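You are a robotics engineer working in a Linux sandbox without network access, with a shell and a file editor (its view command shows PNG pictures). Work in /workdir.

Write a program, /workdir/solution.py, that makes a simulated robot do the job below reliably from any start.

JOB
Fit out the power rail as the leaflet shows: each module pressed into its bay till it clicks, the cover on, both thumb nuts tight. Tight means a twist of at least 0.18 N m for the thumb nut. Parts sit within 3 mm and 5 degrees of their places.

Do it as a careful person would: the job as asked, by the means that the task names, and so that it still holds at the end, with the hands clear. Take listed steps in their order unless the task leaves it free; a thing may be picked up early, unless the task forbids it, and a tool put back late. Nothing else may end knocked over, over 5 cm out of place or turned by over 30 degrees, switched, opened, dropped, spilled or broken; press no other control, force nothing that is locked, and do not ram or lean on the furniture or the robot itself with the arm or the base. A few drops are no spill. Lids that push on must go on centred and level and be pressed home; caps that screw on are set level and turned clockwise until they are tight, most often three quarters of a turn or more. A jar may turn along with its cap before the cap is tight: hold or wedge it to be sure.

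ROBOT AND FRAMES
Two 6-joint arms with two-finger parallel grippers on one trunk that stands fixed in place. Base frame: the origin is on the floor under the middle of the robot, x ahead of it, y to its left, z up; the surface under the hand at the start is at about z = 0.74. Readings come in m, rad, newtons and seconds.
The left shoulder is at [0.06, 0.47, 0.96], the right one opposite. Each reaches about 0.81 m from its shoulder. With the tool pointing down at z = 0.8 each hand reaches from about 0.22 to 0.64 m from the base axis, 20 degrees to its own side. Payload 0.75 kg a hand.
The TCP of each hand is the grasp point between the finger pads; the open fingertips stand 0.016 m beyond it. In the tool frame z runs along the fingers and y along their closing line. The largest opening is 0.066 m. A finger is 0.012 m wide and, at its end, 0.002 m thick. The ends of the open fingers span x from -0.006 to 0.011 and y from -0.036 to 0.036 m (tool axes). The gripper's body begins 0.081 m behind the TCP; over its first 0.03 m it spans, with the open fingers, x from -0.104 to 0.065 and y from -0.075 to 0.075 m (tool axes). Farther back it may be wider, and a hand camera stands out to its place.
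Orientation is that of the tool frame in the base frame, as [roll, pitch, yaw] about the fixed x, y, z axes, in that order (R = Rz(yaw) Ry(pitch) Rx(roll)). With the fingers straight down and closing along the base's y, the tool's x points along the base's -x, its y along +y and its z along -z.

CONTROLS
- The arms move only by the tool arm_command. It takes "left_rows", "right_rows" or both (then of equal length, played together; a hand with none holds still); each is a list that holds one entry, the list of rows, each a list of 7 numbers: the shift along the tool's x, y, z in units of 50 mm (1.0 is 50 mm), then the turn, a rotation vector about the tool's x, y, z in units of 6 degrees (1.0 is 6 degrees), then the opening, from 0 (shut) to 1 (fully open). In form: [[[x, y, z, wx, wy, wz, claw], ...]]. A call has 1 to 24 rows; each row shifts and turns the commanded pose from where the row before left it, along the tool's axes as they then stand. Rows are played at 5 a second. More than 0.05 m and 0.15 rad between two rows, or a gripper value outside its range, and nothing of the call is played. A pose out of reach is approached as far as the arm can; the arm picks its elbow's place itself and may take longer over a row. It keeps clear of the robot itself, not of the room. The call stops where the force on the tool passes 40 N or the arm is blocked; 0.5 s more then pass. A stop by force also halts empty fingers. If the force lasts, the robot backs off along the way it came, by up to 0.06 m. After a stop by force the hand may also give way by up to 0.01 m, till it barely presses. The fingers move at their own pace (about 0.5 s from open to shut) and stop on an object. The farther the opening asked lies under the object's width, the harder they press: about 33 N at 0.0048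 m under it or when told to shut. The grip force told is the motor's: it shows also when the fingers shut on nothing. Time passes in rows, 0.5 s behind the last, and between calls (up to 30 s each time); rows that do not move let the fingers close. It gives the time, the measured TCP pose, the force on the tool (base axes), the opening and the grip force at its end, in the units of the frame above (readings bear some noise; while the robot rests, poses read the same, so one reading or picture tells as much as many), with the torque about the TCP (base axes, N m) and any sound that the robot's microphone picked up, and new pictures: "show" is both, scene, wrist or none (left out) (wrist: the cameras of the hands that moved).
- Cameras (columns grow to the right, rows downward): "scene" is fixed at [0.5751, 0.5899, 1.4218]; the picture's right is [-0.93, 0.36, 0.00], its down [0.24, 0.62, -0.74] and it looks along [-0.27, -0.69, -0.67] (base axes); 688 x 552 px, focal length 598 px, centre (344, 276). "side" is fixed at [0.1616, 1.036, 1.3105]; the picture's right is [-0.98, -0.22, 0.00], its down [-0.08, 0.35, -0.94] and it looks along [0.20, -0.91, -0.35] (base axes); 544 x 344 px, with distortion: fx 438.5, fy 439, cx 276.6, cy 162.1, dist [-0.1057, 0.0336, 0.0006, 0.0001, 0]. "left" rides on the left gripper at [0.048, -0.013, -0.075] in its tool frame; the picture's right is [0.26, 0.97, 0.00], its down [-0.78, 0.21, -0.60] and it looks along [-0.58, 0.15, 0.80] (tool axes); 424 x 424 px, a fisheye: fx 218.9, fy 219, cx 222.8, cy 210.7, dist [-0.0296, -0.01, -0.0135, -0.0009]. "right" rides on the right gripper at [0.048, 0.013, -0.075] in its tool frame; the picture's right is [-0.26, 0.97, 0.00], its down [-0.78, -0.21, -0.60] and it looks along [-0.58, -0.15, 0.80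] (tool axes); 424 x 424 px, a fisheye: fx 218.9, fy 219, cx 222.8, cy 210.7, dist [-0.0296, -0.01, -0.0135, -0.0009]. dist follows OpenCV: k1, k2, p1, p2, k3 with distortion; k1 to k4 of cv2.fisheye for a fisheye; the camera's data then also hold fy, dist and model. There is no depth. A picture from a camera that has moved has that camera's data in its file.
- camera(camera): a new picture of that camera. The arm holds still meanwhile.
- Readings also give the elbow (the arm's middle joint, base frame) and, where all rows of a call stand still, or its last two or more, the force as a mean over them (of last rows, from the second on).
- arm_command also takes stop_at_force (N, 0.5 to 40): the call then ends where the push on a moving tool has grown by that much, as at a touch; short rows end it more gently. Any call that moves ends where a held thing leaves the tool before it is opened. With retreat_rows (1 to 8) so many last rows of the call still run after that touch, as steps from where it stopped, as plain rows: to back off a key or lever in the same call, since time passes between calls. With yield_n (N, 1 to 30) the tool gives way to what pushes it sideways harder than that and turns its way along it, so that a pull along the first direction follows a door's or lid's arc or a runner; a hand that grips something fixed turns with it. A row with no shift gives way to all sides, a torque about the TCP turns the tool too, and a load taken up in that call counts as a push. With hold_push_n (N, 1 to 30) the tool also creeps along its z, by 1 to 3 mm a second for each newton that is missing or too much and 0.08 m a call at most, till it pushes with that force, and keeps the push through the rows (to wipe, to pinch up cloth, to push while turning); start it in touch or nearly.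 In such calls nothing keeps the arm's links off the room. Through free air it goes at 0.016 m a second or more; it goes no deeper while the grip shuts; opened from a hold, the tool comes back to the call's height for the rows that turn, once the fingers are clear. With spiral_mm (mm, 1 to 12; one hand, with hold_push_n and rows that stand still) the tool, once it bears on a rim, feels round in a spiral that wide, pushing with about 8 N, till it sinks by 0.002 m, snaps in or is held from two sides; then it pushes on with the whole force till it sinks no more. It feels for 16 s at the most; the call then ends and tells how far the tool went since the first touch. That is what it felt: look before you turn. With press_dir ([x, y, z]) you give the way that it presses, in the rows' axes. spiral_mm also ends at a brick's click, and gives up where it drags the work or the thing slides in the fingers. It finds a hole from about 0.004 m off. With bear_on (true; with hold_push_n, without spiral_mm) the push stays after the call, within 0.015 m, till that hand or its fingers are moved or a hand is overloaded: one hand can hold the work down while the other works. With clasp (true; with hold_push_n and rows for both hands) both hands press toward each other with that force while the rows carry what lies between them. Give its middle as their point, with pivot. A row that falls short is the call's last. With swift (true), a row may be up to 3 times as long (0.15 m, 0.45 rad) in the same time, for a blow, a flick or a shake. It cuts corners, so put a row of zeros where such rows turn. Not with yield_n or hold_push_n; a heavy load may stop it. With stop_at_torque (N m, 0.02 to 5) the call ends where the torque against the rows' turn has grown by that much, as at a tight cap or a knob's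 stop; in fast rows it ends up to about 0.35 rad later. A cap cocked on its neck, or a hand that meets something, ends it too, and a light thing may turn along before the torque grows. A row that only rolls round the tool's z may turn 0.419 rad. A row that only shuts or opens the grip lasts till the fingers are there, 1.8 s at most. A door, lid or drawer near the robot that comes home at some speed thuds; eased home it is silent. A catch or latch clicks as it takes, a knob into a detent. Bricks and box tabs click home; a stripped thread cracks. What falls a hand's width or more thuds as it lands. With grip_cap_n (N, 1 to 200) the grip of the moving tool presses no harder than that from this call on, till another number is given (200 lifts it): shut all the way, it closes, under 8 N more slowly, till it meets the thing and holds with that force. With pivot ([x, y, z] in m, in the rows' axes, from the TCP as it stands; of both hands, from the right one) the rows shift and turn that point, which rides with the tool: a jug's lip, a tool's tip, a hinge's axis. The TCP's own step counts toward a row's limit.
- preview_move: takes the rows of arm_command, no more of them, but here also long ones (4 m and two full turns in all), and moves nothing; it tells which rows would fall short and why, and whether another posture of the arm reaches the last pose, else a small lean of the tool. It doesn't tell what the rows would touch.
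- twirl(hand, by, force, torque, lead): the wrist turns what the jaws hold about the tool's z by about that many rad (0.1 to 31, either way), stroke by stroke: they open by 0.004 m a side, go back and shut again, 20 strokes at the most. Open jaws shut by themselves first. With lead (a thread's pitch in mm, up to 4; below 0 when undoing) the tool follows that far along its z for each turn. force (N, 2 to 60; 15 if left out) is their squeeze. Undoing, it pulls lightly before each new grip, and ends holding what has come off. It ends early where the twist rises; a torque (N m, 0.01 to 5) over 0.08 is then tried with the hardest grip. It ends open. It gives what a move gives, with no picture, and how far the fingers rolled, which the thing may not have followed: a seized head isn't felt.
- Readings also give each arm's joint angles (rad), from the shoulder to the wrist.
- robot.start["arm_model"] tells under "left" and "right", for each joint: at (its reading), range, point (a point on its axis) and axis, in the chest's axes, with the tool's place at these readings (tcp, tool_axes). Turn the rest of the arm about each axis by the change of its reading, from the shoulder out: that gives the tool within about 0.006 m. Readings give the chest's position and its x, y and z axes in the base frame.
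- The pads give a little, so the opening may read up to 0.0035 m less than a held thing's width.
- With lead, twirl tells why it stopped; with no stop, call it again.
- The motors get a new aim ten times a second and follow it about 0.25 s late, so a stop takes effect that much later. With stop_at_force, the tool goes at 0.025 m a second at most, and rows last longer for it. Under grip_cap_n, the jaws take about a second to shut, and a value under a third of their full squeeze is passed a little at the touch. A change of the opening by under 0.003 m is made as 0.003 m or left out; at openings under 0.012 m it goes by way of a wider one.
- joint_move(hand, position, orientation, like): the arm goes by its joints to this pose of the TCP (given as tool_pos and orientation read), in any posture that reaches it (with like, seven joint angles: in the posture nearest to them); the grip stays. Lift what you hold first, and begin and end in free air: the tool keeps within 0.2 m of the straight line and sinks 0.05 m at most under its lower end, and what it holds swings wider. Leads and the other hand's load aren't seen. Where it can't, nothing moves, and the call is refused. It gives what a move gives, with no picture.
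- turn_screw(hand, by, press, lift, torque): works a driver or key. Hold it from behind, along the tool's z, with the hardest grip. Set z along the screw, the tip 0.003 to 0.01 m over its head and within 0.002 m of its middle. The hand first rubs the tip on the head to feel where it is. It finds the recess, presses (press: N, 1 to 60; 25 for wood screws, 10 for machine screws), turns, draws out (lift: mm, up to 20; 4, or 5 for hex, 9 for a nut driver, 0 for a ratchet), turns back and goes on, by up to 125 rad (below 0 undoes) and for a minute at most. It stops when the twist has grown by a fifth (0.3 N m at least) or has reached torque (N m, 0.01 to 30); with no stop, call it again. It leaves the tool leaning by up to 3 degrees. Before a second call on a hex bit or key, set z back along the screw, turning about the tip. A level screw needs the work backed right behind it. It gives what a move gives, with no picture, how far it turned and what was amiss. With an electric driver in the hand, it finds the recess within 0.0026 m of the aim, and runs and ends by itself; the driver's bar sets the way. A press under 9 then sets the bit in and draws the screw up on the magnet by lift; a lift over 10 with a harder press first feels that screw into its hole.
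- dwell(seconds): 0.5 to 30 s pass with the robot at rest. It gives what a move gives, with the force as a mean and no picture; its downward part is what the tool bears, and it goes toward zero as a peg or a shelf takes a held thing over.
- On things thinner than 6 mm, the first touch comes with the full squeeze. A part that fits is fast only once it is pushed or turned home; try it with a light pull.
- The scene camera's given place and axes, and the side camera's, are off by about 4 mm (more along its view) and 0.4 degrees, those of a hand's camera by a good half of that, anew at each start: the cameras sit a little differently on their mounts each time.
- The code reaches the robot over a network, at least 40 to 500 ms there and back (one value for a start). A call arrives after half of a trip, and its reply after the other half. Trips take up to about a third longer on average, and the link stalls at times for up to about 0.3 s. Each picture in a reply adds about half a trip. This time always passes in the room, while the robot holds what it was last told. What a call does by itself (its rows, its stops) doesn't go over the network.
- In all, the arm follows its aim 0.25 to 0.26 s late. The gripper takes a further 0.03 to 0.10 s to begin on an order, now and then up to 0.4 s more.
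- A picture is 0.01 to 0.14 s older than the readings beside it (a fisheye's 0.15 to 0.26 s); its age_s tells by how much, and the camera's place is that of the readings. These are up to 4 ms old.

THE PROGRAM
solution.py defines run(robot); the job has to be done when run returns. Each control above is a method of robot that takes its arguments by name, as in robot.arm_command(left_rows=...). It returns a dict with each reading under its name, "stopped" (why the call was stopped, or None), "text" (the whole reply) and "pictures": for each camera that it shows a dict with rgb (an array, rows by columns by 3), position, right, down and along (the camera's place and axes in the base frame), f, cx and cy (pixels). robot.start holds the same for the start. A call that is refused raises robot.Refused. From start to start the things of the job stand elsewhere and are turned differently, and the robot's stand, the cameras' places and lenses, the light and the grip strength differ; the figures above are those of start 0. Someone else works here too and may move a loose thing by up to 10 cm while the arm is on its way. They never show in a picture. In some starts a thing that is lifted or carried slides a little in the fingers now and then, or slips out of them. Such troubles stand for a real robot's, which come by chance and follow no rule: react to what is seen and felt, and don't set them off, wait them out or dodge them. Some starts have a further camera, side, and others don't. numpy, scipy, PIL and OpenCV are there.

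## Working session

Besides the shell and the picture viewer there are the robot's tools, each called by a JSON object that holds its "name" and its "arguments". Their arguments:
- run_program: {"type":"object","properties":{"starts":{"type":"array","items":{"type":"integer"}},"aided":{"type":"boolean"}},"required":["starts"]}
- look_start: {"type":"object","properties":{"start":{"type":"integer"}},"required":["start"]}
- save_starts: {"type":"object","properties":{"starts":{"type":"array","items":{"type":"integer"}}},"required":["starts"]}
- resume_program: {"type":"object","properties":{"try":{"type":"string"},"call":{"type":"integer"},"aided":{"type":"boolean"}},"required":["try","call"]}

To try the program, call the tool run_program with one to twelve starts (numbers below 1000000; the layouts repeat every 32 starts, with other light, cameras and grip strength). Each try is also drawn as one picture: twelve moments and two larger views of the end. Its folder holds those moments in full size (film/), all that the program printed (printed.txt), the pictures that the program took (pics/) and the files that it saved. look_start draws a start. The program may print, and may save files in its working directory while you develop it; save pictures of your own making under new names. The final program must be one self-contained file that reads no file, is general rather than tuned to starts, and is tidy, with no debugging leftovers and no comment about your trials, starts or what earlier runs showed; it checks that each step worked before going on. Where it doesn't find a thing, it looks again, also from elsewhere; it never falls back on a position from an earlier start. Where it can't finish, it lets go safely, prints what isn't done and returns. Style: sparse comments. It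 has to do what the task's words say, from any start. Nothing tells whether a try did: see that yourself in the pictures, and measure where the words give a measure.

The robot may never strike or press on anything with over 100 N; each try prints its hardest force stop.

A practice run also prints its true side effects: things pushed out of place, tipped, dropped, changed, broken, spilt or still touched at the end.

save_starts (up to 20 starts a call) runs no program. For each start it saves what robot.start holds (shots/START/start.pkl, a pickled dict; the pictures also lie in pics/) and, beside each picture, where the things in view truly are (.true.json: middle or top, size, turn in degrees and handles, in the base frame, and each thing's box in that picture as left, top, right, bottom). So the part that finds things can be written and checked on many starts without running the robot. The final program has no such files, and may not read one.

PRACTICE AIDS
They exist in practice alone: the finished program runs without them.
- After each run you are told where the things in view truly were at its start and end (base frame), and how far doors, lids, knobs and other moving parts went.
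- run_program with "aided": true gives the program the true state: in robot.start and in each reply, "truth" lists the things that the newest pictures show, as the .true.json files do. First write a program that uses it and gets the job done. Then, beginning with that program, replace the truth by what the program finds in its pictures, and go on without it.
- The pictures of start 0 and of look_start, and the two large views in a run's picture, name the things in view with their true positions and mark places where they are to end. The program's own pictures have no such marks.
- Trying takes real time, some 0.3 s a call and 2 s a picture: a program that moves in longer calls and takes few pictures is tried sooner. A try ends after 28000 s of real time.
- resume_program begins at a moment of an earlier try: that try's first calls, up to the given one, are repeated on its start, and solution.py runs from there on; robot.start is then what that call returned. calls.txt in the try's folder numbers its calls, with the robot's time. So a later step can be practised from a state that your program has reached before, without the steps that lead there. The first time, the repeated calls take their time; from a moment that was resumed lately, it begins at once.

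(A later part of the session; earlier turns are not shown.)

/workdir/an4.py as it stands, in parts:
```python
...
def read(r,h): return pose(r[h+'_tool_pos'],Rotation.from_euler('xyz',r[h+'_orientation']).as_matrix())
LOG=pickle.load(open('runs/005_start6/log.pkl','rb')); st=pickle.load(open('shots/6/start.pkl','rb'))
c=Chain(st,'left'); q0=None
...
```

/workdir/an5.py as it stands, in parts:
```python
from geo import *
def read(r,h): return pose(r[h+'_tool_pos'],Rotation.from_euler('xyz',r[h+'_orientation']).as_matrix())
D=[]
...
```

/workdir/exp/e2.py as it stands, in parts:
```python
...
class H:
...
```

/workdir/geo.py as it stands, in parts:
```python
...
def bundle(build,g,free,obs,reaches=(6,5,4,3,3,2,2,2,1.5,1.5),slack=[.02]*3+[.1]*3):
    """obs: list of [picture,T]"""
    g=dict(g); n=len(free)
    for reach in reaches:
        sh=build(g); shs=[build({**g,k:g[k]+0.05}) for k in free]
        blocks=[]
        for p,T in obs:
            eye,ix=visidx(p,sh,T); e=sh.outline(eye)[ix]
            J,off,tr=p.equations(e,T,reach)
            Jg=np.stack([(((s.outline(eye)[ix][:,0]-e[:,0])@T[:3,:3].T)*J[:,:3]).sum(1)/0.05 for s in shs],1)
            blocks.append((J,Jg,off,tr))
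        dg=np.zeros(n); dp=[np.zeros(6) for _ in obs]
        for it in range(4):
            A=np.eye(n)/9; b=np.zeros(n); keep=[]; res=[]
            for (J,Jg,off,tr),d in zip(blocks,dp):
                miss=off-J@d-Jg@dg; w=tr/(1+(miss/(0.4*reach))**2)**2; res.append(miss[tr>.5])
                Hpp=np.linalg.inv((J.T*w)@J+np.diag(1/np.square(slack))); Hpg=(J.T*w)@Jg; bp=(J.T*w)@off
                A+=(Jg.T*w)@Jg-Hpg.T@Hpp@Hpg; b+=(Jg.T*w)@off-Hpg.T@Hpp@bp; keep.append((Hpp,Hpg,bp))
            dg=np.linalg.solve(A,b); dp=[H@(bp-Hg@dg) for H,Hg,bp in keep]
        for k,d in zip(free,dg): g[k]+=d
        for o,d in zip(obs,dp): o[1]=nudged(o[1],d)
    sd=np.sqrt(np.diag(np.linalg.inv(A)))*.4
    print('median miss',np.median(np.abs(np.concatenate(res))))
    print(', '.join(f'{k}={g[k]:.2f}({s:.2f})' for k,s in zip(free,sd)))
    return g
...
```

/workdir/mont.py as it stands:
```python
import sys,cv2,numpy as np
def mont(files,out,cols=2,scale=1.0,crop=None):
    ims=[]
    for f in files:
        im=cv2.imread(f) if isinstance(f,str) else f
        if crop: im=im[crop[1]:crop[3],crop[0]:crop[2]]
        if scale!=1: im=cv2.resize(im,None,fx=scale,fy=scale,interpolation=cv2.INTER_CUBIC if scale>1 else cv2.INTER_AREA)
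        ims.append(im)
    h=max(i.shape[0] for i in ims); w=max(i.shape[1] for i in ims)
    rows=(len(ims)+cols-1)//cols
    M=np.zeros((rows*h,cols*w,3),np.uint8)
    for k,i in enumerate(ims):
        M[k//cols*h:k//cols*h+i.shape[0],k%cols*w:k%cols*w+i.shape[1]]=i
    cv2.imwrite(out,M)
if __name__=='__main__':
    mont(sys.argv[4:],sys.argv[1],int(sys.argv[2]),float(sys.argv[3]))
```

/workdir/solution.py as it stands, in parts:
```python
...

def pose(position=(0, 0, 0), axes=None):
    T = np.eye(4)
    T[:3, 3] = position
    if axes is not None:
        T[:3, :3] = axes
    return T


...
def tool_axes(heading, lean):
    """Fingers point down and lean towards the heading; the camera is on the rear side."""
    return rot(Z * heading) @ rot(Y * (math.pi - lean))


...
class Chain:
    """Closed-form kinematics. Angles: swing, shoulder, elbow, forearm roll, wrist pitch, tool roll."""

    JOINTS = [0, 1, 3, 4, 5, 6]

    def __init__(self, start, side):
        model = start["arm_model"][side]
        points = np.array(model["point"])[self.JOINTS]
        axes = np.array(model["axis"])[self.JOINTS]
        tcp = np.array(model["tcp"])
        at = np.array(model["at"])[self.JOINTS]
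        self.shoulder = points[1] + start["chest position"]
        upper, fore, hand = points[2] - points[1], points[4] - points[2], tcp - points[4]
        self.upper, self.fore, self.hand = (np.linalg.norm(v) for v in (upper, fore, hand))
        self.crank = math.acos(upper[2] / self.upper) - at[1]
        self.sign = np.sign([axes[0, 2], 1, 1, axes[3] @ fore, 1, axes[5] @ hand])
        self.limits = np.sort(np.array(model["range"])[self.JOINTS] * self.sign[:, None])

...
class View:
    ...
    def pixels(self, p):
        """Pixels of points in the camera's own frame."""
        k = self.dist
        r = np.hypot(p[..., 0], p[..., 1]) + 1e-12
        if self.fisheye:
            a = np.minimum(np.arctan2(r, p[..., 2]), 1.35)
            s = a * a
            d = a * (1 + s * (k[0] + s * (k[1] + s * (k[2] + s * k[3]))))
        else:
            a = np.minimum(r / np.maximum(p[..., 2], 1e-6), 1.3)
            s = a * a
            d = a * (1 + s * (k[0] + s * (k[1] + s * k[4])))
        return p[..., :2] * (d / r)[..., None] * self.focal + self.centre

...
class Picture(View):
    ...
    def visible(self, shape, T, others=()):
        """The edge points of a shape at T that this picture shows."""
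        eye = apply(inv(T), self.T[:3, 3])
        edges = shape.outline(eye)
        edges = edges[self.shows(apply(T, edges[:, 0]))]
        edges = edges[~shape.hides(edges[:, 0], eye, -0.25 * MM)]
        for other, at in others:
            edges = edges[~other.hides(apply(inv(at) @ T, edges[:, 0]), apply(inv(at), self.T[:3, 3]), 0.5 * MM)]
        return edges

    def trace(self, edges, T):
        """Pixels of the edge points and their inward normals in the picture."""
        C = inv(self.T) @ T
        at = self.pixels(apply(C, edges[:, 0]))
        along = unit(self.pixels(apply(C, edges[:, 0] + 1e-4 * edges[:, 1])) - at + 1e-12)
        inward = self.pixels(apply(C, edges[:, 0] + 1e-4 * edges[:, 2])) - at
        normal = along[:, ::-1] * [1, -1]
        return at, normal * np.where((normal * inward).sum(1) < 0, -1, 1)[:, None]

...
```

View /workdir/v/a.png

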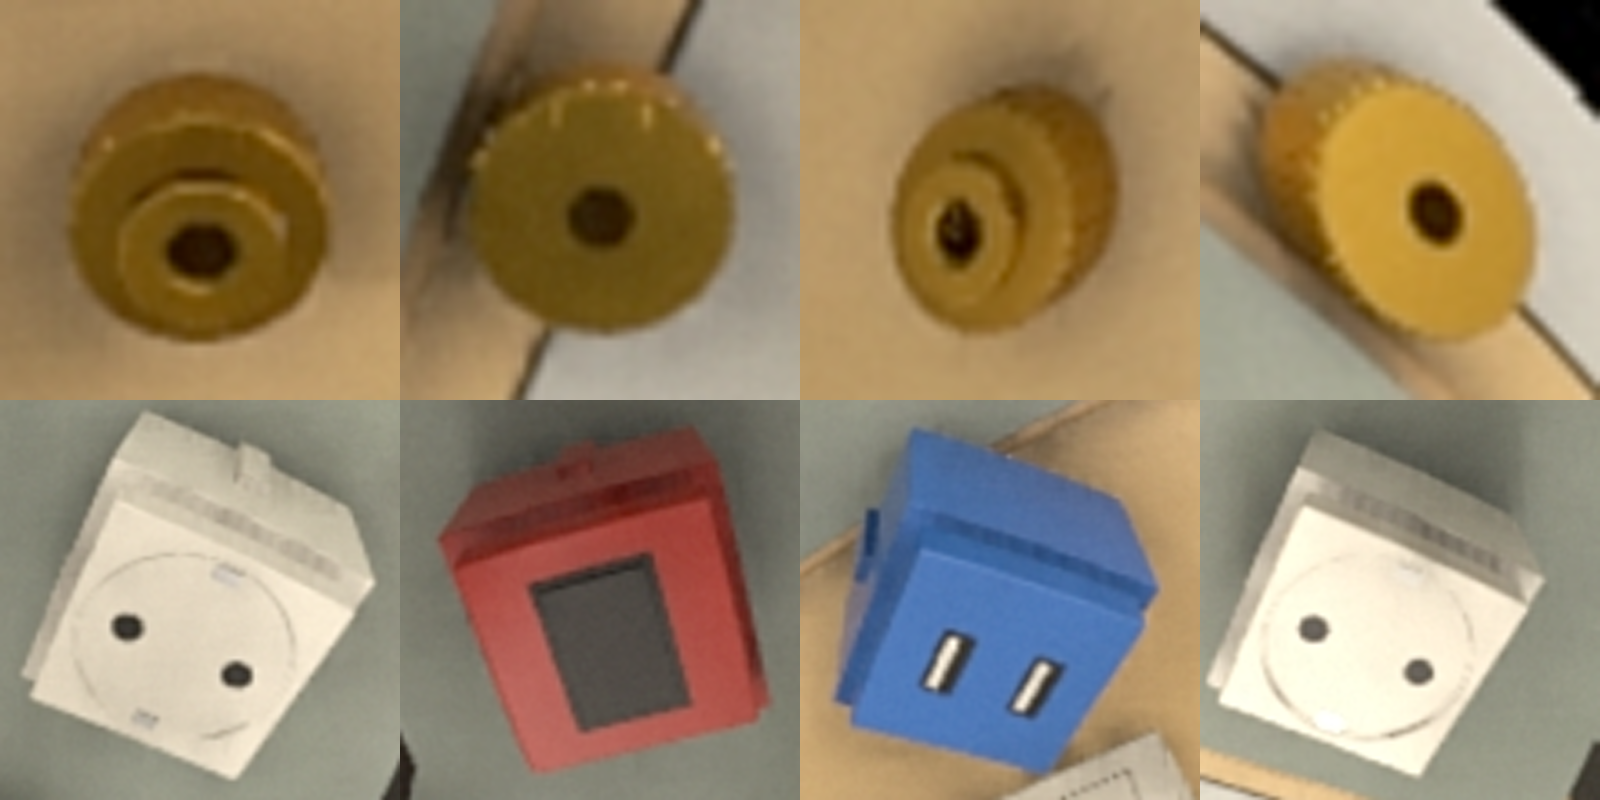

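```bash
cd /workdir && mkdir -p old && cp -r src lib.py geo.py an*.py old/ && python3 -c "
import pickle; print({k:round(v,2) for k,v in pickle.load(open('g.pkl','rb')).items()})"
cat > src/00_head.py <<'E'
"""Fits out the power rail: four modules, the cover and two thumb nuts."""
import itertools
import math

import cv2
import numpy as np
from scipy.optimize import least_squares
from scipy.spatial.transform import Rotation

X, Y, Z = np.eye(3)
MM = 0.001
DEG = math.pi / 180
SIDES = (-1, 1)
random = np.random.default_rng(0)


class Trouble(Exception):
    """A step did not work."""


# ---------------------------------------------------------------- poses (4 x 4, single or stacked)

def norm(v):
    return np.linalg.norm(v, axis=-1)


def unit(v):
    return v / norm(v)[..., None]


def rot(vector):
    vector = np.asarray(vector, float)
    return Rotation.from_rotvec(vector.reshape(-1, 3)).as_matrix().reshape(*vector.shape, 3)


def spin(axis, angle):
    return rot(np.multiply.outer(angle, axis))


def rotvec(T):
    return Rotation.from_matrix(T[..., :3, :3].reshape(-1, 3, 3)).as_rotvec().reshape(*T.shape[:-2], 3)


def pose(position=(0, 0, 0), axes=np.eye(3)):
    T = np.zeros(np.broadcast_shapes(np.shape(position)[:-1], axes.shape[:-2]) + (4, 4))
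    T[..., :3, :3], T[..., :3, 3], T[..., 3, 3] = axes, position, 1
    return T


def place(T):
    return T[..., :3, 3]


def inv(T):
    back = T[..., :3, :3].swapaxes(-1, -2)
    return pose(-(back @ T[..., :3, 3:])[..., 0], back)


def apply(T, points):
    points = np.asarray(points, float)
    return points @ T[..., :3, :3].swapaxes(-1, -2) + (place(T) if points.ndim == 1 else place(T)[..., None, :])


def shifted(T, by):
    return pose(place(T) + by, T[..., :3, :3])


def turned(T, vector, about):
    return pose(about, rot(vector)) @ shifted(T, -about)


def nudged(T, step):
    return pose(place(T) + step[..., :3], rot(step[..., 3:]) @ T[..., :3, :3])


def offset(T, origin):
    return np.concatenate([place(T) - place(origin), rotvec(T @ inv(origin))], -1)


def apart(A, B):
    step = offset(A, B)
    return norm(step[..., :3]), norm(step[..., 3:])


def between(A, B, shares):
    return nudged(A, np.multiply.outer(shares, offset(B, A)))


def leeway(shift, turn):
    return np.array([shift * MM] * 3 + [turn * DEG] * 3)


def tool_axes(heading, lean):
    """Fingers point down and lean towards the heading; the camera is on the rear side."""
    return spin(Z, heading) @ spin(Y, math.pi - lean)


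def tilt(T):
    return np.arccos(np.clip(T[..., 2, 2], -1, 1))
E
cat > src/10_kin.py <<'E'


# ---------------------------------------------------------------- arm geometry

class Chain:
    """Closed-form kinematics. Angles: swing, shoulder, elbow, forearm roll, wrist pitch, tool roll."""

    JOINTS = [0, 1, 3, 4, 5, 6]

    def __init__(self, start, side):
        model = start["arm_model"][side]
        points, axes, at, ranges = (np.array(model[key])[self.JOINTS] for key in ("point", "axis", "at", "range"))
        self.shoulder = points[1] + start["chest position"]
        upper, fore, hand = points[2] - points[1], points[4] - points[2], model["tcp"] - points[4]
        self.upper, self.fore, self.hand = norm(upper), norm(fore), norm(hand)
        self.crank = math.acos(upper[2] / self.upper) - at[1]
        self.sign = np.sign([axes[0, 2], 1, 1, axes[3] @ fore, 1, axes[5] @ hand])
        self.limits = np.sort(ranges * self.sign[:, None]).T

    def forward(self, q):
        swing, shoulder, elbow, twist, pitch, roll = np.moveaxis(q, -1, 0)
        R = spin(Z, swing)
        point = self.shoulder + (R @ spin(Y, shoulder + self.crank))[..., 2] * self.upper
        R = R @ spin(Y, shoulder + elbow)
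        point = point + R[..., 2] * self.fore
        R = R @ spin(Z, twist) @ spin(Y, pitch) @ spin(Z, roll)
        return pose(point + R[..., 2] * self.hand, R)

    def wrist(self, T):
        """The wrist's place as seen from the shoulder."""
        return place(T) - T[..., :3, 2] * self.hand - self.shoulder

    def inverse(self, T):
        w = self.wrist(T)
        cosine = (norm(w) ** 2 - self.upper ** 2 - self.fore ** 2) / (2 * self.upper * self.fore)
        bend = np.arccos(np.clip(cosine, -1, 1))
        lift = np.arctan2(self.fore * np.sin(bend), self.upper + self.fore * np.cos(bend))
        swing = np.arctan2(w[..., 1], w[..., 0])
        slope = np.arctan2(norm(w[..., :2]), w[..., 2]) - lift
        M = (spin(Z, swing) @ spin(Y, slope + bend)).swapaxes(-1, -2) @ T[..., :3, :3]
        return np.stack([swing, slope - self.crank, bend + self.crank, np.arctan2(M[..., 1, 2], M[..., 0, 2]),
                         tilt(M), np.arctan2(M[..., 2, 1], -M[..., 2, 0])], -1)

    def jacobian(self, q):
        return offset(self.forward(q + 1e-6 * np.eye(6)), self.forward(q)).T / 1e-6
E
cat > src/20_cam.py <<'E'


# ---------------------------------------------------------------- pictures

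ANY = np.zeros(3)
LIGHT = np.ones(3) / 3
DARK = -LIGHT
WARM = np.array([0.7, 0.0, -0.7])


def sample(image, pixels):
    flat = np.asarray(pixels, np.float32).reshape(-1, 2)
    grid = np.zeros(((len(flat) // 1024 + 1) * 1024, 2), np.float32)
    grid[:len(flat)] = flat
    values = cv2.remap(image, grid.reshape(-1, 1024, 2), None, cv2.INTER_LINEAR)
    return values.reshape(-1, *image.shape[2:])[:len(flat)].reshape(*pixels.shape[:-1], *image.shape[2:])


class Picture:
    """A picture of a hand's fisheye camera. The mask tells which pixels show the room."""

    DIRECTIONS = 12

    def __init__(self, shot):
        self.rgb = cv2.GaussianBlur(np.asarray(shot["rgb"], np.float32), (0, 0), 0.6)
        self.focal = np.array([shot["f"], shot["fy"]], float)
        self.centre = np.array([shot["cx"], shot["cy"]], float)
        self.lens = [*shot["dist"][3::-1], 1.0]
        axes = np.array([shot["right"], shot["down"], shot["along"]], float).T
        self.T = pose(shot["position"], Rotation.from_matrix(axes).as_matrix())
        self.mask = np.zeros(self.rgb.shape[:2], np.uint8)
        self.mask[3:-3, 3:-3] = 255
        self.maps = {}

    def pixels(self, points):
        """Pixels of points in the camera's own frame."""
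        r = np.hypot(points[..., 0], points[..., 1]) + 1e-12
        angle = np.minimum(np.arctan2(r, points[..., 2]), 1.35)
        return points[..., :2] * (angle * np.polyval(self.lens, angle ** 2) / r)[..., None] * self.focal + self.centre

    def project(self, points):
        return self.pixels(apply(inv(self.T), points))

    def blank(self, solid):
        """Takes a convex solid, given by its points, out of the mask."""
        hull = cv2.convexHull(np.round(self.project(solid)).astype(np.int32))
        cv2.fillConvexPoly(self.mask, hull, 0)
        cv2.polylines(self.mask, [hull], True, 0, 7)

    def shows(self, points):
        own = apply(inv(self.T), points)
        return (sample(self.mask, self.pixels(own)) > 250) & (own[..., 2] > 0.47 * norm(own))

    def visible(self, shape, T, others=()):
        """The edge points of a shape at T that this picture shows."""
        eye = apply(inv(T), place(self.T))
        edges = shape.outline(eye)
        edges = edges[self.shows(apply(T, edges[:, 0]))]
        edges = edges[~shape.hides(edges[:, 0], eye, -0.25 * MM)]
        for other in others:
            points = apply(inv(other.T) @ T, edges[:, 0])
            edges = edges[~other.shape.hides(points, apply(inv(other.T), place(self.T)), 0.5 * MM)]
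        return edges

    def trace(self, edges, T):
        """Pixels of the edge points and their inward normals in the picture."""
        seen = inv(self.T) @ T
        at = self.pixels(apply(seen, edges[:, 0]))
        along, inward = (self.pixels(apply(seen, edges[:, 0] + 1e-4 * edges[:, k])) - at for k in (1, 2))
        normal = unit(along + 1e-12)[..., ::-1] * [1, -1]
        return at, normal * np.where((normal * inward).sum(-1) < 0, -1, 1)[..., None]

    def steps(self, at, normal, cue, reach):
        """Distance to the best colour step along each normal, and how far it can be trusted."""
        pitch = 0.5 if reach < 5 else 1.0
        t = np.arange(-reach - 2 * pitch, reach + 2.1 * pitch, pitch)
        line = at[:, None] + t[:, None] * normal[:, None]
        aside = (normal[:, ::-1] * [1.2, -1.2])[:, None]
        profile = sum(sample(self.rgb, line + k * aside) for k in (-1, 0, 1)) / 3
        level = profile.mean(1, keepdims=True)
        level = 0.5 * level + 0.5 * level.mean(2, keepdims=True) + 15
        slope = (profile[:, 2:] - profile[:, :-2]) / (2 * pitch * level)
        response = np.where(cue.any(1)[:, None], (slope * cue[:, None]).sum(2), np.sqrt((slope ** 2).mean(2)))
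        left, mid, right = response[:, :-2], response[:, 1:-1], response[:, 2:]
        t = t[2:-2]
        merit = ((mid > left) & (mid >= right)) * np.sqrt(np.clip(mid, 0, 0.25)) * np.exp(-(t / reach) ** 2)
        best = np.arange(len(at)), merit.argmax(1)
        fraction = 0.5 * (left - right)[best] / np.minimum((left - 2 * mid + right)[best], -1e-9)
        trust = (merit[best] > 0) * np.clip((mid[best] - 0.01) / 0.04, 0, 1)
        return t[best[1]] + pitch * np.clip(fraction, -1, 1), trust

    def equations(self, edges, T, reach):
        """How a small shift and turn of T moves the edges, and how far they should move."""
        at, normal = self.trace(edges, T)
        points = apply(T, edges[:, 0])
        pull = np.stack([((self.project(points + 1e-5 * e) - at) * normal).sum(1) / 1e-5 for e in (X, Y, Z)], 1)
        return np.hstack([pull, np.cross(points - place(T), pull)]), *self.steps(at, normal, edges[:, 3], reach)

    def edge_map(self, spread):
        """For each direction, how near each pixel is to an edge that runs that way."""
        if spread not in self.maps:
            soft = np.log(cv2.GaussianBlur(self.rgb, (0, 0), 0.6) + 15)
            gx, gy = (cv2.Sobel(soft, -1, *order, scale=1 / 8) for order in ((1, 0), (0, 1)))
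            xx, yy, xy = (gx * gx).mean(2), (gy * gy).mean(2), (gx * gy).mean(2)
            angle, size = 0.5 * np.arctan2(2 * xy, xx - yy), np.sqrt(xx + yy)
            grid = np.stack(np.meshgrid(*(np.arange(n) for n in size.shape[::-1])), -1)
            across = np.stack([np.cos(angle), np.sin(angle)], -1)
            crest = (size >= sample(size, grid + across)) & (size >= sample(size, grid - across)) & (self.mask > 0)
            layers = []
            for a in np.arange(self.DIRECTIONS) * math.pi / self.DIRECTIONS:
                near = [cv2.distanceTransform(np.uint8(~(crest & (size > least) & (np.cos(2 * (angle - a)) > 0.85))),
                                              cv2.DIST_L2, 3) for least in (0.018, 0.05)]
                layer = np.exp(-0.5 * (np.minimum(near, 99) / spread) ** 2).mean(0)
                layers.append(layer - 0.7 * cv2.GaussianBlur(layer, (0, 0), 8))
            self.maps[spread] = np.stack(layers)
        return self.maps[spread]

    def rate(self, shape, edges, poses, spread):
        """A rough measure of how well the edge points at each of many poses match, and how many count."""
        at, normal = self.trace(edges, poses)
        counts = self.shows(apply(poses, edges[:, 0]))
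        counts &= ~shape.hides(edges[:, 0], apply(inv(poses), place(self.T))[:, None], -0.25 * MM)
        way = np.round(np.arctan2(normal[..., 1], normal[..., 0]) / math.pi * self.DIRECTIONS).astype(int)
        u, v = np.moveaxis(np.clip(np.round(at).astype(int), 0, np.array(self.mask.shape[::-1]) - 1), -1, 0)
        return np.stack([(self.edge_map(spread)[way % self.DIRECTIONS, v, u] * counts).sum(1), counts.sum(1)])
E
cat > src/30_fit.py <<'E'


# ---------------------------------------------------------------- fitting shapes to pictures

class Shape:
    """Edges to look for and solids that block the view, given in mm and kept in m.

    An edge point holds its place, its direction, the way to its inner side and the colour step going inward."""

    def __init__(self, spacing):
        self.spacing = spacing
        self.edges = np.zeros((0, 4, 3))
        self.boxes = []
        self.barrels = []

    def add(self, points, along, inward, cue):
        rows = np.stack(np.broadcast_arrays(points * MM, along, inward, cue), 1)
        self.edges = np.concatenate([self.edges, rows])

    def line(self, a, b, inward=Z, cue=ANY, trim=1.0):
        a, b = np.array(a, float), np.array(b, float)
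        length = norm(b - a) - 2 * trim
        count = max(1, int(length / self.spacing))
        self.add(a + np.outer(trim + (np.arange(count) + 0.5) / count * length, unit(b - a)), unit(b - a), inward, cue)

    def rectangle(self, centre, half_u, half_v, cue=ANY, trim=1.0, v=Y):
        centre = np.array(centre, float)
        for k in SIDES:
            self.line(centre + k * half_v * v - half_u * X, centre + k * half_v * v + half_u * X, -k * v, cue, trim)
            self.line(centre + k * half_u * X - half_v * v, centre + k * half_u * X + half_v * v, -k * X, cue, trim)

    def circle(self, centre, radius, cue=ANY, count=12):
        out = spin(Z, np.arange(count) * 2 * math.pi / count)[..., 0]
        self.add(centre + radius * out, np.cross(Z, out), -out, cue)

    def box(self, corner, opposite):
        self.boxes.append(np.sort([corner, opposite], 0) * MM)

    def barrel(self, foot, radius, height):
        self.barrels.append((np.array(foot) * MM, radius * MM, height * MM))

    def joined(self, *others):
        """This shape together with others, each given with its place."""
        whole = Shape(self.spacing)
        for shape, at in ((self, np.zeros(3)), *others):
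            whole.edges = np.concatenate([whole.edges, shape.edges + np.outer([1, 0, 0, 0], at)])
            whole.boxes += [box + at for box in shape.boxes]
            whole.barrels += [(foot + at, radius, height) for foot, radius, height in shape.barrels]
        return whole

    def solids(self):
        """The corner points of each solid."""
        ring = spin(Z, np.arange(12) * math.pi / 6)[..., 0]
        return ([np.array(list(itertools.product(*box.T))) for box in self.boxes]
                + [np.vstack([foot + ring * radius, foot + ring * radius + Z * height])
                   for foot, radius, height in self.barrels])

    def outline(self, eye):
        """All edge points, with the flanks of the round pieces as seen from the eye."""
        rows = [self.edges]
        for foot, radius, height in self.barrels:
            to = (eye - foot)[:2]
            half = math.acos(min(1, radius / (norm(to) + 1e-9)))
            for out in spin(Z, math.atan2(to[1], to[0]) + half * np.array(SIDES))[..., 0]:
                rows.append([[foot + out * radius + Z * z, Z, -out, ANY] for z in np.arange(1.5 * MM, height - MM, 2 * MM)])
        return np.concatenate(rows)

    def hides(self, points, eye, margin):
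        """Which of the points this shape hides from the eye, all in its own frame."""
        ray = eye - points + 1e-12
        hidden = np.zeros(ray.shape[:-1], bool)
        for low, high in self.boxes:
            a, b = (low - margin - points) / ray, (high + margin - points) / ray
            near, far = np.minimum(a, b).max(-1), np.maximum(a, b).min(-1)
            hidden |= (near < far) & (far > 0) & (near < 1)
        for foot, radius, height in self.barrels:
            p, square = points - foot, norm(ray[..., :2]) ** 2
            middle = -(p[..., :2] * ray[..., :2]).sum(-1) / square
            half = np.sqrt(np.maximum(middle ** 2 - (norm(p[..., :2]) ** 2 - (radius + margin) ** 2) / square, 0))
            a, b = (-margin - p[..., 2]) / ray[..., 2], (height + margin - p[..., 2]) / ray[..., 2]
            near, far = np.maximum(middle - half, np.minimum(a, b)), np.minimum(middle + half, np.maximum(a, b))
            hidden |= (near < far) & (far > 0) & (near < 1)
        return hidden


class Fit:
    """A pose, the share of the edge points that agree with it, their number and the information they give."""

    def __init__(self, T, score=0.0, count=0, info=np.zeros((6, 6))):
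        self.T, self.score, self.count, self.info = T, score, count, info


def refine(pictures, shape, T, slack, others=(), reaches=(6, 4, 3, 3, 2, 2, 1.5)):
    """Moves T till the shape's edges lie on those of the pictures. Slack is how far it may well be off."""
    stiff = np.diag(1 / np.square(slack))
    fit = Fit(T)
    for k, reach in enumerate(reaches):
        if k % 3 == 0:
            seen = [(picture, picture.visible(shape, fit.T, others)) for picture in pictures]
        rows = [picture.equations(edges, fit.T, reach) for picture, edges in seen if len(edges)]
        if not rows:
            return Fit(T)
        J, distance, trust = (np.concatenate(part) for part in zip(*rows))
        step, drift = np.zeros(6), offset(fit.T, T)
        for _ in range(4):
            weight = trust / (1 + ((distance - J @ step) / (0.3 * reach)) ** 2) ** 2 / (0.5 + 0.15 * reach) ** 2
            info = (J.T * weight) @ J
            step = np.linalg.solve(info + stiff, (J.T * weight) @ distance - stiff @ drift)
        agree = trust * np.exp(-0.5 * ((distance - J @ step) / 0.6) ** 2)
        fit = Fit(nudged(fit.T, step), agree.sum() / (len(agree) + 5), len(agree), info)
    return fit


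def search(pictures, shape, guesses, scatter, others=(), spreads=(4, 3, 2), finalists=6):
    """The best fit near any of many guessed poses. Scatter is how far the nearest guess may be off."""
    edges = shape.edges[random.permutation(len(shape.edges))[:130]]
    for k, spread in enumerate(spreads):
        if k:
            parents = guesses[random.integers(0, random.integers(1, min(len(guesses), 240) + 1, 1500))]
            guesses = np.concatenate([guesses[:60], nudged(parents, random.normal(size=(1500, 6)) * scatter / k)])
        batches = np.array_split(guesses, len(guesses) // 1000 + 1)
        match, count = sum(np.hstack([p.rate(shape, edges, batch, spread) for batch in batches]) for p in pictures)
        guesses = guesses[np.argsort(-match / (count + 0.5 * count.max() + 1))]
    fits = []
    while len(guesses) and len(fits) < finalists:
        fits.append(refine(pictures, shape, guesses[0], 4 * scatter, others))
        guesses = guesses[norm(offset(guesses, guesses[0]) / scatter) > 2.5]
    return max(fits, key=lambda fit: fit.score * fit.count / (fit.count + 20))
E
cat > src/40_parts.py <<'E'


# ---------------------------------------------------------------- the kit
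# Each part has its origin in the middle of its underside, x along the rail to the right and y to the back.

ORDER = ("red", "white", "white", "blue")
BAYS = (-76.5, -25.5, 25.5, 76.5)
STUDS = (-124.0, 124.0)
FLOOR, RIM, BLOCK, STUD_TOP = 8.0, 34.0, 46.0, 63.0
MODULE_TOP, COVER_TOP, NUT_TOP = 46.6, 8.0, 16.0
BOARD_AT, COVER_AT = np.array([0, -60, 0]) * MM, np.array([0, -118, 12]) * MM
TABLE, BOARD_TOP = 0.74, 0.75


def rail_shape():
    shape = Shape(4)
    shape.rectangle((0, 0, RIM), 142, 29, trim=7)
    shape.rectangle((0, -29, 17), 100, 6, DARK, v=Z)
    for k in SIDES:
        shape.box((-142, k * 22.9, 0), (142, k * 29, RIM))
        shape.box((k * 99.4, -29, 0), (k * 142, 29, RIM))
        shape.box((k * 108.5, -21.8, RIM), (k * 139.5, 21.8, BLOCK))
        shape.rectangle((k * 124, 0, BLOCK), 15.5, 21.8, trim=3)
        shape.barrel((k * 124, 0, BLOCK), 3, STUD_TOP - BLOCK)
    for x in BAYS:
        shape.box((x + 22.9, -29, 0), (x + 28.1, 29, RIM))
        shape.line((x - 22, -22.9, RIM), (x + 22, -22.9, RIM), Y, DARK)
        shape.line((x - 4, 25.9, RIM), (x + 4, 25.9, RIM), -Y, DARK, 0)
        for k in SIDES:
            shape.line((x + k * 22.9, -22, RIM), (x + k * 22.9, 22, RIM), -k * X, DARK)
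            shape.line((x + k * 4, 22.9, RIM), (x + k * 22.9, 22.9, RIM), -Y, DARK)
            shape.line((x + k * 3.7, 23, RIM), (x + k * 3.7, 26, RIM), -k * X, DARK)
            for y in (-11, 0, 11):
                shape.line((x - 10, y + k * 1.7, 8.4), (x + 10, y + k * 1.7, 8.4), -k * Y, WARM)
    return shape


def cover_shape():
    shape = Shape(5)
    shape.rectangle((0, 0, 0), 142, 29, DARK, 7)
    shape.rectangle((0, 0, COVER_TOP), 142, 29, trim=7)
    for k in SIDES:
        shape.box((-142, k * 20.15, 0), (142, k * 29, COVER_TOP))
        shape.box((k * 96.65, -29, 0), (k * 142, 29, COVER_TOP))
        shape.circle((k * 124, 0, COVER_TOP), 3.5)
    for x in BAYS:
        shape.box((x + 20.15, -29, 0), (x + 30.85, 29, COVER_TOP))
        shape.rectangle((x, 0, 0), 20.15, 20.15, LIGHT, 2)
        shape.rectangle((x, 0, COVER_TOP), 20.15, 20.15, trim=2)
    return shape


def board_shape():
    shape = Shape(9)
    shape.rectangle((0, 0, 0), 305.5, 100.7, -WARM, 4)
    return shape


def module_shape(colour):
    """A module without its rib."""
    shape = Shape(3.5)
    for half, low, high in ((22.5, 0, 37.8), (19.4, 37.8, MODULE_TOP)):
        shape.box((-half, -half, low), (half, half, high))
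        shape.rectangle((0, 0, high), half, half, trim=2)
        for i, k in itertools.product(SIDES, SIDES):
            shape.line((i * half, k * half, low), (i * half, k * half, high), X)
    shape.rectangle((0, 0, 0), 22.5, 22.5, trim=2)
    if colour == "red":
        shape.rectangle((0, 0, MODULE_TOP + 0.7), 9, 13, np.array([-1.0, 0.3, 0.3]))
    for k in SIDES:
        if colour == "white":
            shape.circle((k * 9.5, 0, MODULE_TOP), 2.5, DARK, 10)
        if colour == "blue":
            shape.rectangle((0, k * 7.5, MODULE_TOP), 5.5, 2.5, np.array([0.0, 0.0, -1.0]), 0)
    return shape


def rib_shape():
    shape = Shape(1.2)
    shape.box((-3.1, 22.5, 0), (3.1, 25, 22))
    shape.box((-22.5, -22.5, 0), (22.5, 22.5, 37.8))
    shape.rectangle((0, 25, 11), 3.1, 11, trim=0.3, v=Z)
    shape.rectangle((0, 22.5, 11), 3.1, 11, trim=0.3, v=Z)
    return shape


def nut_shape():
    shape = Shape(2)
    for radius, low, high in ((8, 0, 4), (13, 4, NUT_TOP)):
        shape.barrel((0, 0, low), radius, high - low)
        shape.circle((0, 0, low), radius, count=3 * radius)
    shape.circle((0, 0, NUT_TOP), 13, count=39)
    for z in (0, NUT_TOP):
        shape.circle((0, 0, z), 3.15, DARK, 14)
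    return shape


RAIL, COVER, BOARD, RIB, NUT = rail_shape(), cover_shape(), board_shape(), rib_shape(), nut_shape()
MODULES = {colour: module_shape(colour) for colour in ORDER}
KIT = RAIL.joined((COVER, COVER_AT), (BOARD, BOARD_AT))


# ---------------------------------------------------------------- the hand

def taper(near, far, steps, across=3):
    """Points on a solid between two cross-sections, each (x from, x to, y from, y to, z) in mm."""
    points = []
    for x0, x1, y0, y1, z in np.linspace(near, far, steps):
        points += itertools.product(np.linspace(x0, x1, across), (y0, y1), [z])
    return np.array(points) * MM


BLADE = taper((-5.5, 5.5, 0, 2, 17), (-25, 17, 5, 26, -40), 8)
KNUCKLE = taper((-25, 22, 5, 26, -37), (-30, 27, 6, 26, -68), 3)
BODY = [taper((-30, 30, -76, 76, -68), (-30, 30, -76, 76, -102), 2),
        taper((-30, 30, -35, 35, -68), (-30, 30, -35, 35, -102), 2),
        taper((38, 65, -30, 30, -62), (38, 65, -30, 30, -95), 2),
        taper((38, 65, -10, 10, -62), (38, 65, -10, 10, -95), 2),
        taper((-112, -30, -23, 23, -82), (-112, -30, -23, 23, -135), 2, 5),
        taper((-35, 35, -35, 35, -130), (-35, 35, -35, 35, -235), 4)]


def both_fingers(points, gap):
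    return [(points + Y * gap / 2) * [1, k, 1] for k in SIDES]


def finger_shape(gap):
    shape = Shape(2)
    for k in SIDES:
        y = gap / 2 / MM
        shape.line((-4.6, k * y, 15), (-27, k * (y + 5.8), -46), X, DARK)
        shape.line((4.5, k * (y + 1.2), 17), (12.5, k * (y + 16.4), -21), -X, DARK)
        shape.line((-3.9, k * y, 16.5), (4.3, k * y, 17), -Z, DARK, 0.5)
    return shape
E
cat > lib.py <<'E'
import glob,json,pickle,sys,time,os
for _f in sorted(glob.glob('/workdir/src/*.py')): exec(compile(open(_f).read(),_f,'exec'))
from mont import mont
np.set_printoptions(precision=2,suppress=True,linewidth=200)
U=np.array([1e3]*3+[1/DEG]*3)
def loadpic(f):
    d=json.load(open(f.replace('.png','.json'))); d['rgb']=cv2.imread(f)[:,:,::-1].copy(); return d
def logpics(run):
    return [e for e in pickle.load(open(run+'/log.pkl','rb')) if e['tag'].startswith('pic')]
def read(r,h): return pose(r[h+'_tool_pos'],Rotation.from_euler('xyz',r[h+'_orientation']).as_matrix())
class O:
    def __init__(s,shape,T): s.shape,s.T=shape,T
def draw(p,items,scale=2,crop=None,others=(),gamma=1,mask=True):
    im=cv2.resize(np.uint8(255*(p.rgb[:,:,::-1].clip(0,255)/255)**gamma),None,fx=scale,fy=scale,interpolation=cv2.INTER_CUBIC)
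    if mask: cv2.drawContours(im,cv2.findContours(cv2.resize(p.mask,None,fx=scale,fy=scale,interpolation=0),cv2.RETR_LIST,cv2.CHAIN_APPROX_SIMPLE)[0],-1,(0,160,255),1)
    for sh,T in items:
        e=p.visible(sh,T,[O(*o) for o in items if o[1] is not T]+list(others))
        if not len(e): continue
        at,n=p.trace(e,T); off,st=p.steps(at,n,e[:,3],2)
        for a,o,s in zip(at,off,st):
            c=(0,255,0) if abs(o)<0.7 and s>0.3 else (255,0,255)
            cv2.circle(im,tuple(np.round(((a+0.5)*scale-0.5)*16).astype(int)),16,c,-1,cv2.LINE_AA,4)
    if crop is not None:
        u,v,r=crop; im=cv2.getRectSubPix(im,(int(2*r*scale),)*2,(float(u*scale),float(v*scale)))
    return im
def bundle(build,g,free,obs,reaches=(5,4,3,3,2,2,2,1.5,1.5),slack=[.02]*3+[.1]*3):
    """obs: [picture,T,key,others]; build(g,key) -> shape with the same number of points"""
    g=dict(g); n=len(free)
    for reach in reaches:
        blocks=[]; cache={}
        for p,T,key,others in obs:
            if key not in cache: cache[key]=build(g,key),[build({**g,k:g[k]+0.02},key) for k in free]
            sh,shs=cache[key]
            eye=apply(inv(T),place(p.T)); al=sh.outline(eye); e=p.visible(sh,T,others)
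            ix=[int(np.argmin(np.abs(al-r).sum((1,2)))) for r in e]
            J,off,tr=p.equations(e,T,reach)
            def dd(s):
                o=s.outline(eye)
                return (((o[ix][:,0]-e[:,0])@T[:3,:3].T)*J[:,:3]).sum(1)/0.02 if len(o)==len(al) else np.zeros(len(e))
            blocks.append((J,np.stack([dd(s) for s in shs],1),off,tr))
        dg=np.zeros(n); dp=[np.zeros(6) for _ in obs]
        for it in range(4):
            A=np.eye(n)/4; b=np.zeros(n); keep=[]; res=[]
            for (J,Jg,off,tr),d in zip(blocks,dp):
                miss=off-J@d-Jg@dg; w=tr/(1+(miss/(0.4*reach))**2)**2; res.append(miss[tr>.5])
                Hpp=np.linalg.inv((J.T*w)@J+np.diag(1/np.square(slack))); Hpg=(J.T*w)@Jg; bp=(J.T*w)@off
                A+=(Jg.T*w)@Jg-Hpg.T@Hpp@Hpg; b+=(Jg.T*w)@off-Hpg.T@Hpp@bp; keep.append((Hpp,Hpg,bp))
            dg=np.linalg.solve(A,b); dp=[H@(bp-Hg@dg) for H,Hg,bp in keep]
        for k,d in zip(free,dg): g[k]+=d
        for o,d in zip(obs,dp): o[1]=nudged(o[1],d)
    sd=np.sqrt(np.diag(np.linalg.inv(A)))*.4
    print('median miss',np.median(np.abs(np.concatenate(res))))
    print(', '.join(f'{k}={g[k]:.2f}({s:.2f})' for k,s in zip(free,sd)))
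    return g
E
cat > t.py <<'E'
from lib import *
D=[]
for e in logpics('runs/005_start6'):
    if 'gap' in e['tag']: D.append((Picture(e['r']['pictures'][e['h']]),read(e['last'],e['h']),e['last'][e['h']+'_finger_gap'],e['h']))
for s in range(32):
    d=pickle.load(open(f'shots/{s}/start.pkl','rb'))
    for h in('left','right'): D.append((Picture(d['pictures'][h]),read(d,h),d[h+'_finger_gap'],h))
def build(g,gap):
    s=Shape(2); y=gap*500
    for k in SIDES:
        s.line((g['ax'],k*(y+g['ay']),14),(g['bx'],k*(y+g['by']),-46),X,DARK)
        s.line((g['cx'],k*(y+g['cy']),16),(g['dx'],k*(y+g['dy']),-21),-X,DARK)
        s.line((-3.5,k*(y+g['ay']),g['ez']),(3.5,k*(y+g['ay']),g['fz']),-Z,DARK,0.4)
    return s
g=dict(ax=-4.6,ay=0,bx=-27,by=5.8,cx=4.5,cy=1.2,dx=12.5,dy=16.4,ez=16.5,fz=17)
obs=[]
for p,M,gap,h in D:
    if gap<.04: continue
    G=nudged(M,random.normal(size=(1500,6))*leeway(2.5,.2))
    f=search([p],build(g,gap),G,leeway(1,.1),finalists=3)
    obs.append([p,f.T,gap,(),M,f.score])
print(np.round([o[5] for o in obs],2))
ob=[o[:4] for o in obs if o[5]>.5]; Ms=[o[4] for o in obs if o[5]>.5]
g=bundle(build,g,[k for k in g if k not in()],ob,slack=leeway(5,.05))
E_=np.array([offset(inv(M)@o[1],np.eye(4))*U for o,M in zip(ob,Ms)]); print(E_[4:].mean(0),E_[4:].std(0)); print(E_[:4])
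ims=[]
for i in(0,3,10,30):
    p,T,gap,_=ob[i]
    for s in both_fingers(BLADE,gap)+both_fingers(KNUCKLE,gap): p.blank(apply(T,s))
    im=draw(p,[],2,gamma=.6); p.mask[:]=255; ims.append(np.maximum(im,draw(p,[(build(g,gap),T)],2,gamma=.6,mask=False)))
mont(ims,'v/a.png',2)
E
time python3 t.py
```

```text
{'rim': np.float64(34.03), 'bay': np.float64(22.87), 'bayy': np.float64(22.86), 'pitch': np.float64(51.05), 'slot': np.float64(3.69), 'slotd': np.float64(2.91), 'floor': np.float64(8.5), 'sy': np.float64(10.94), 'sw': np.float64(1.74), 'sl': 20, 'b0': np.float64(108.47), 'b1': np.float64(139.43), 'bw': np.float64(21.79), 'bt': np.float64(45.69), 'stud': np.float64(124.15), 'sr': np.float64(2.99), 'lab': np.float64(100.12), 'l0': np.float64(20.35), 'l1': np.float64(34.03), 'L': 142, 'W': np.float64(29.05), 'top': 63, 'cL': 142, 'cW': np.float64(28.93), 'win': np.float64(20.14), 'winy': np.float64(20.08), 'cp': np.float64(51.01), 'hole': np.float64(3.56), 'hx': np.float64(124.02), 'ct': np.float64(7.43), 'bL': np.float64(305.51), 'bW': np.float64(100.71), 'bz': 0, 'cx': np.float64(0.25), 'cy': np.float64(-117.8), 'cz': np.float64(12.7), 'bx': np.float64(0.33), 'by': np.float64(-59.85)}
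[0.83 0.84 0.79 0.8  0.82 0.82 0.8  0.78 0.78 0.77 0.79 0.81 0.82 0.79 0.83 0.84 0.84 0.8  0.81 0.82 0.8  0.82 0.77 0.83 0.81 0.8  0.82 0.78 0.82 0.77 0.84 0.82 0.81 0.82 0.83 0.82 0.82 0.79 0.82
 0.8  0.79 0.81 0.79 0.82 0.84 0.8  0.79 0.77 0.83 0.79 0.81 0.78 0.79 0.82 0.81 0.79 0.75 0.79 0.79 0.8  0.8  0.81 0.83 0.8  0.81 0.82 0.82 0.82]
median miss 0.08308693632663379
ax=-5.33(0.28), ay=0.18(0.12), bx=-27.20(0.29), by=6.12(0.13), cx=4.61(0.22), cy=2.12(0.24), dx=12.19(0.22), dy=17.04(0.24), ez=15.62(0.30), fz=15.49(0.30)
[ 3.45 -0.33  1.63  0.09 -0.24  0.06] [1.95 1.66 2.58 0.16 0.17 0.2 ]
[[-1.42  0.19  3.68  0.06 -0.12  0.26]
 [-1.51 -0.05  4.08  0.08 -0.18  0.26]
 [ 3.13 -2.33  2.37  0.08 -0.3  -0.15]
 [ 2.86 -2.37  2.16  0.08 -0.18 -0.36]]
real	0m52.933s
user	0m47.772s
sys	0m4.714s
```

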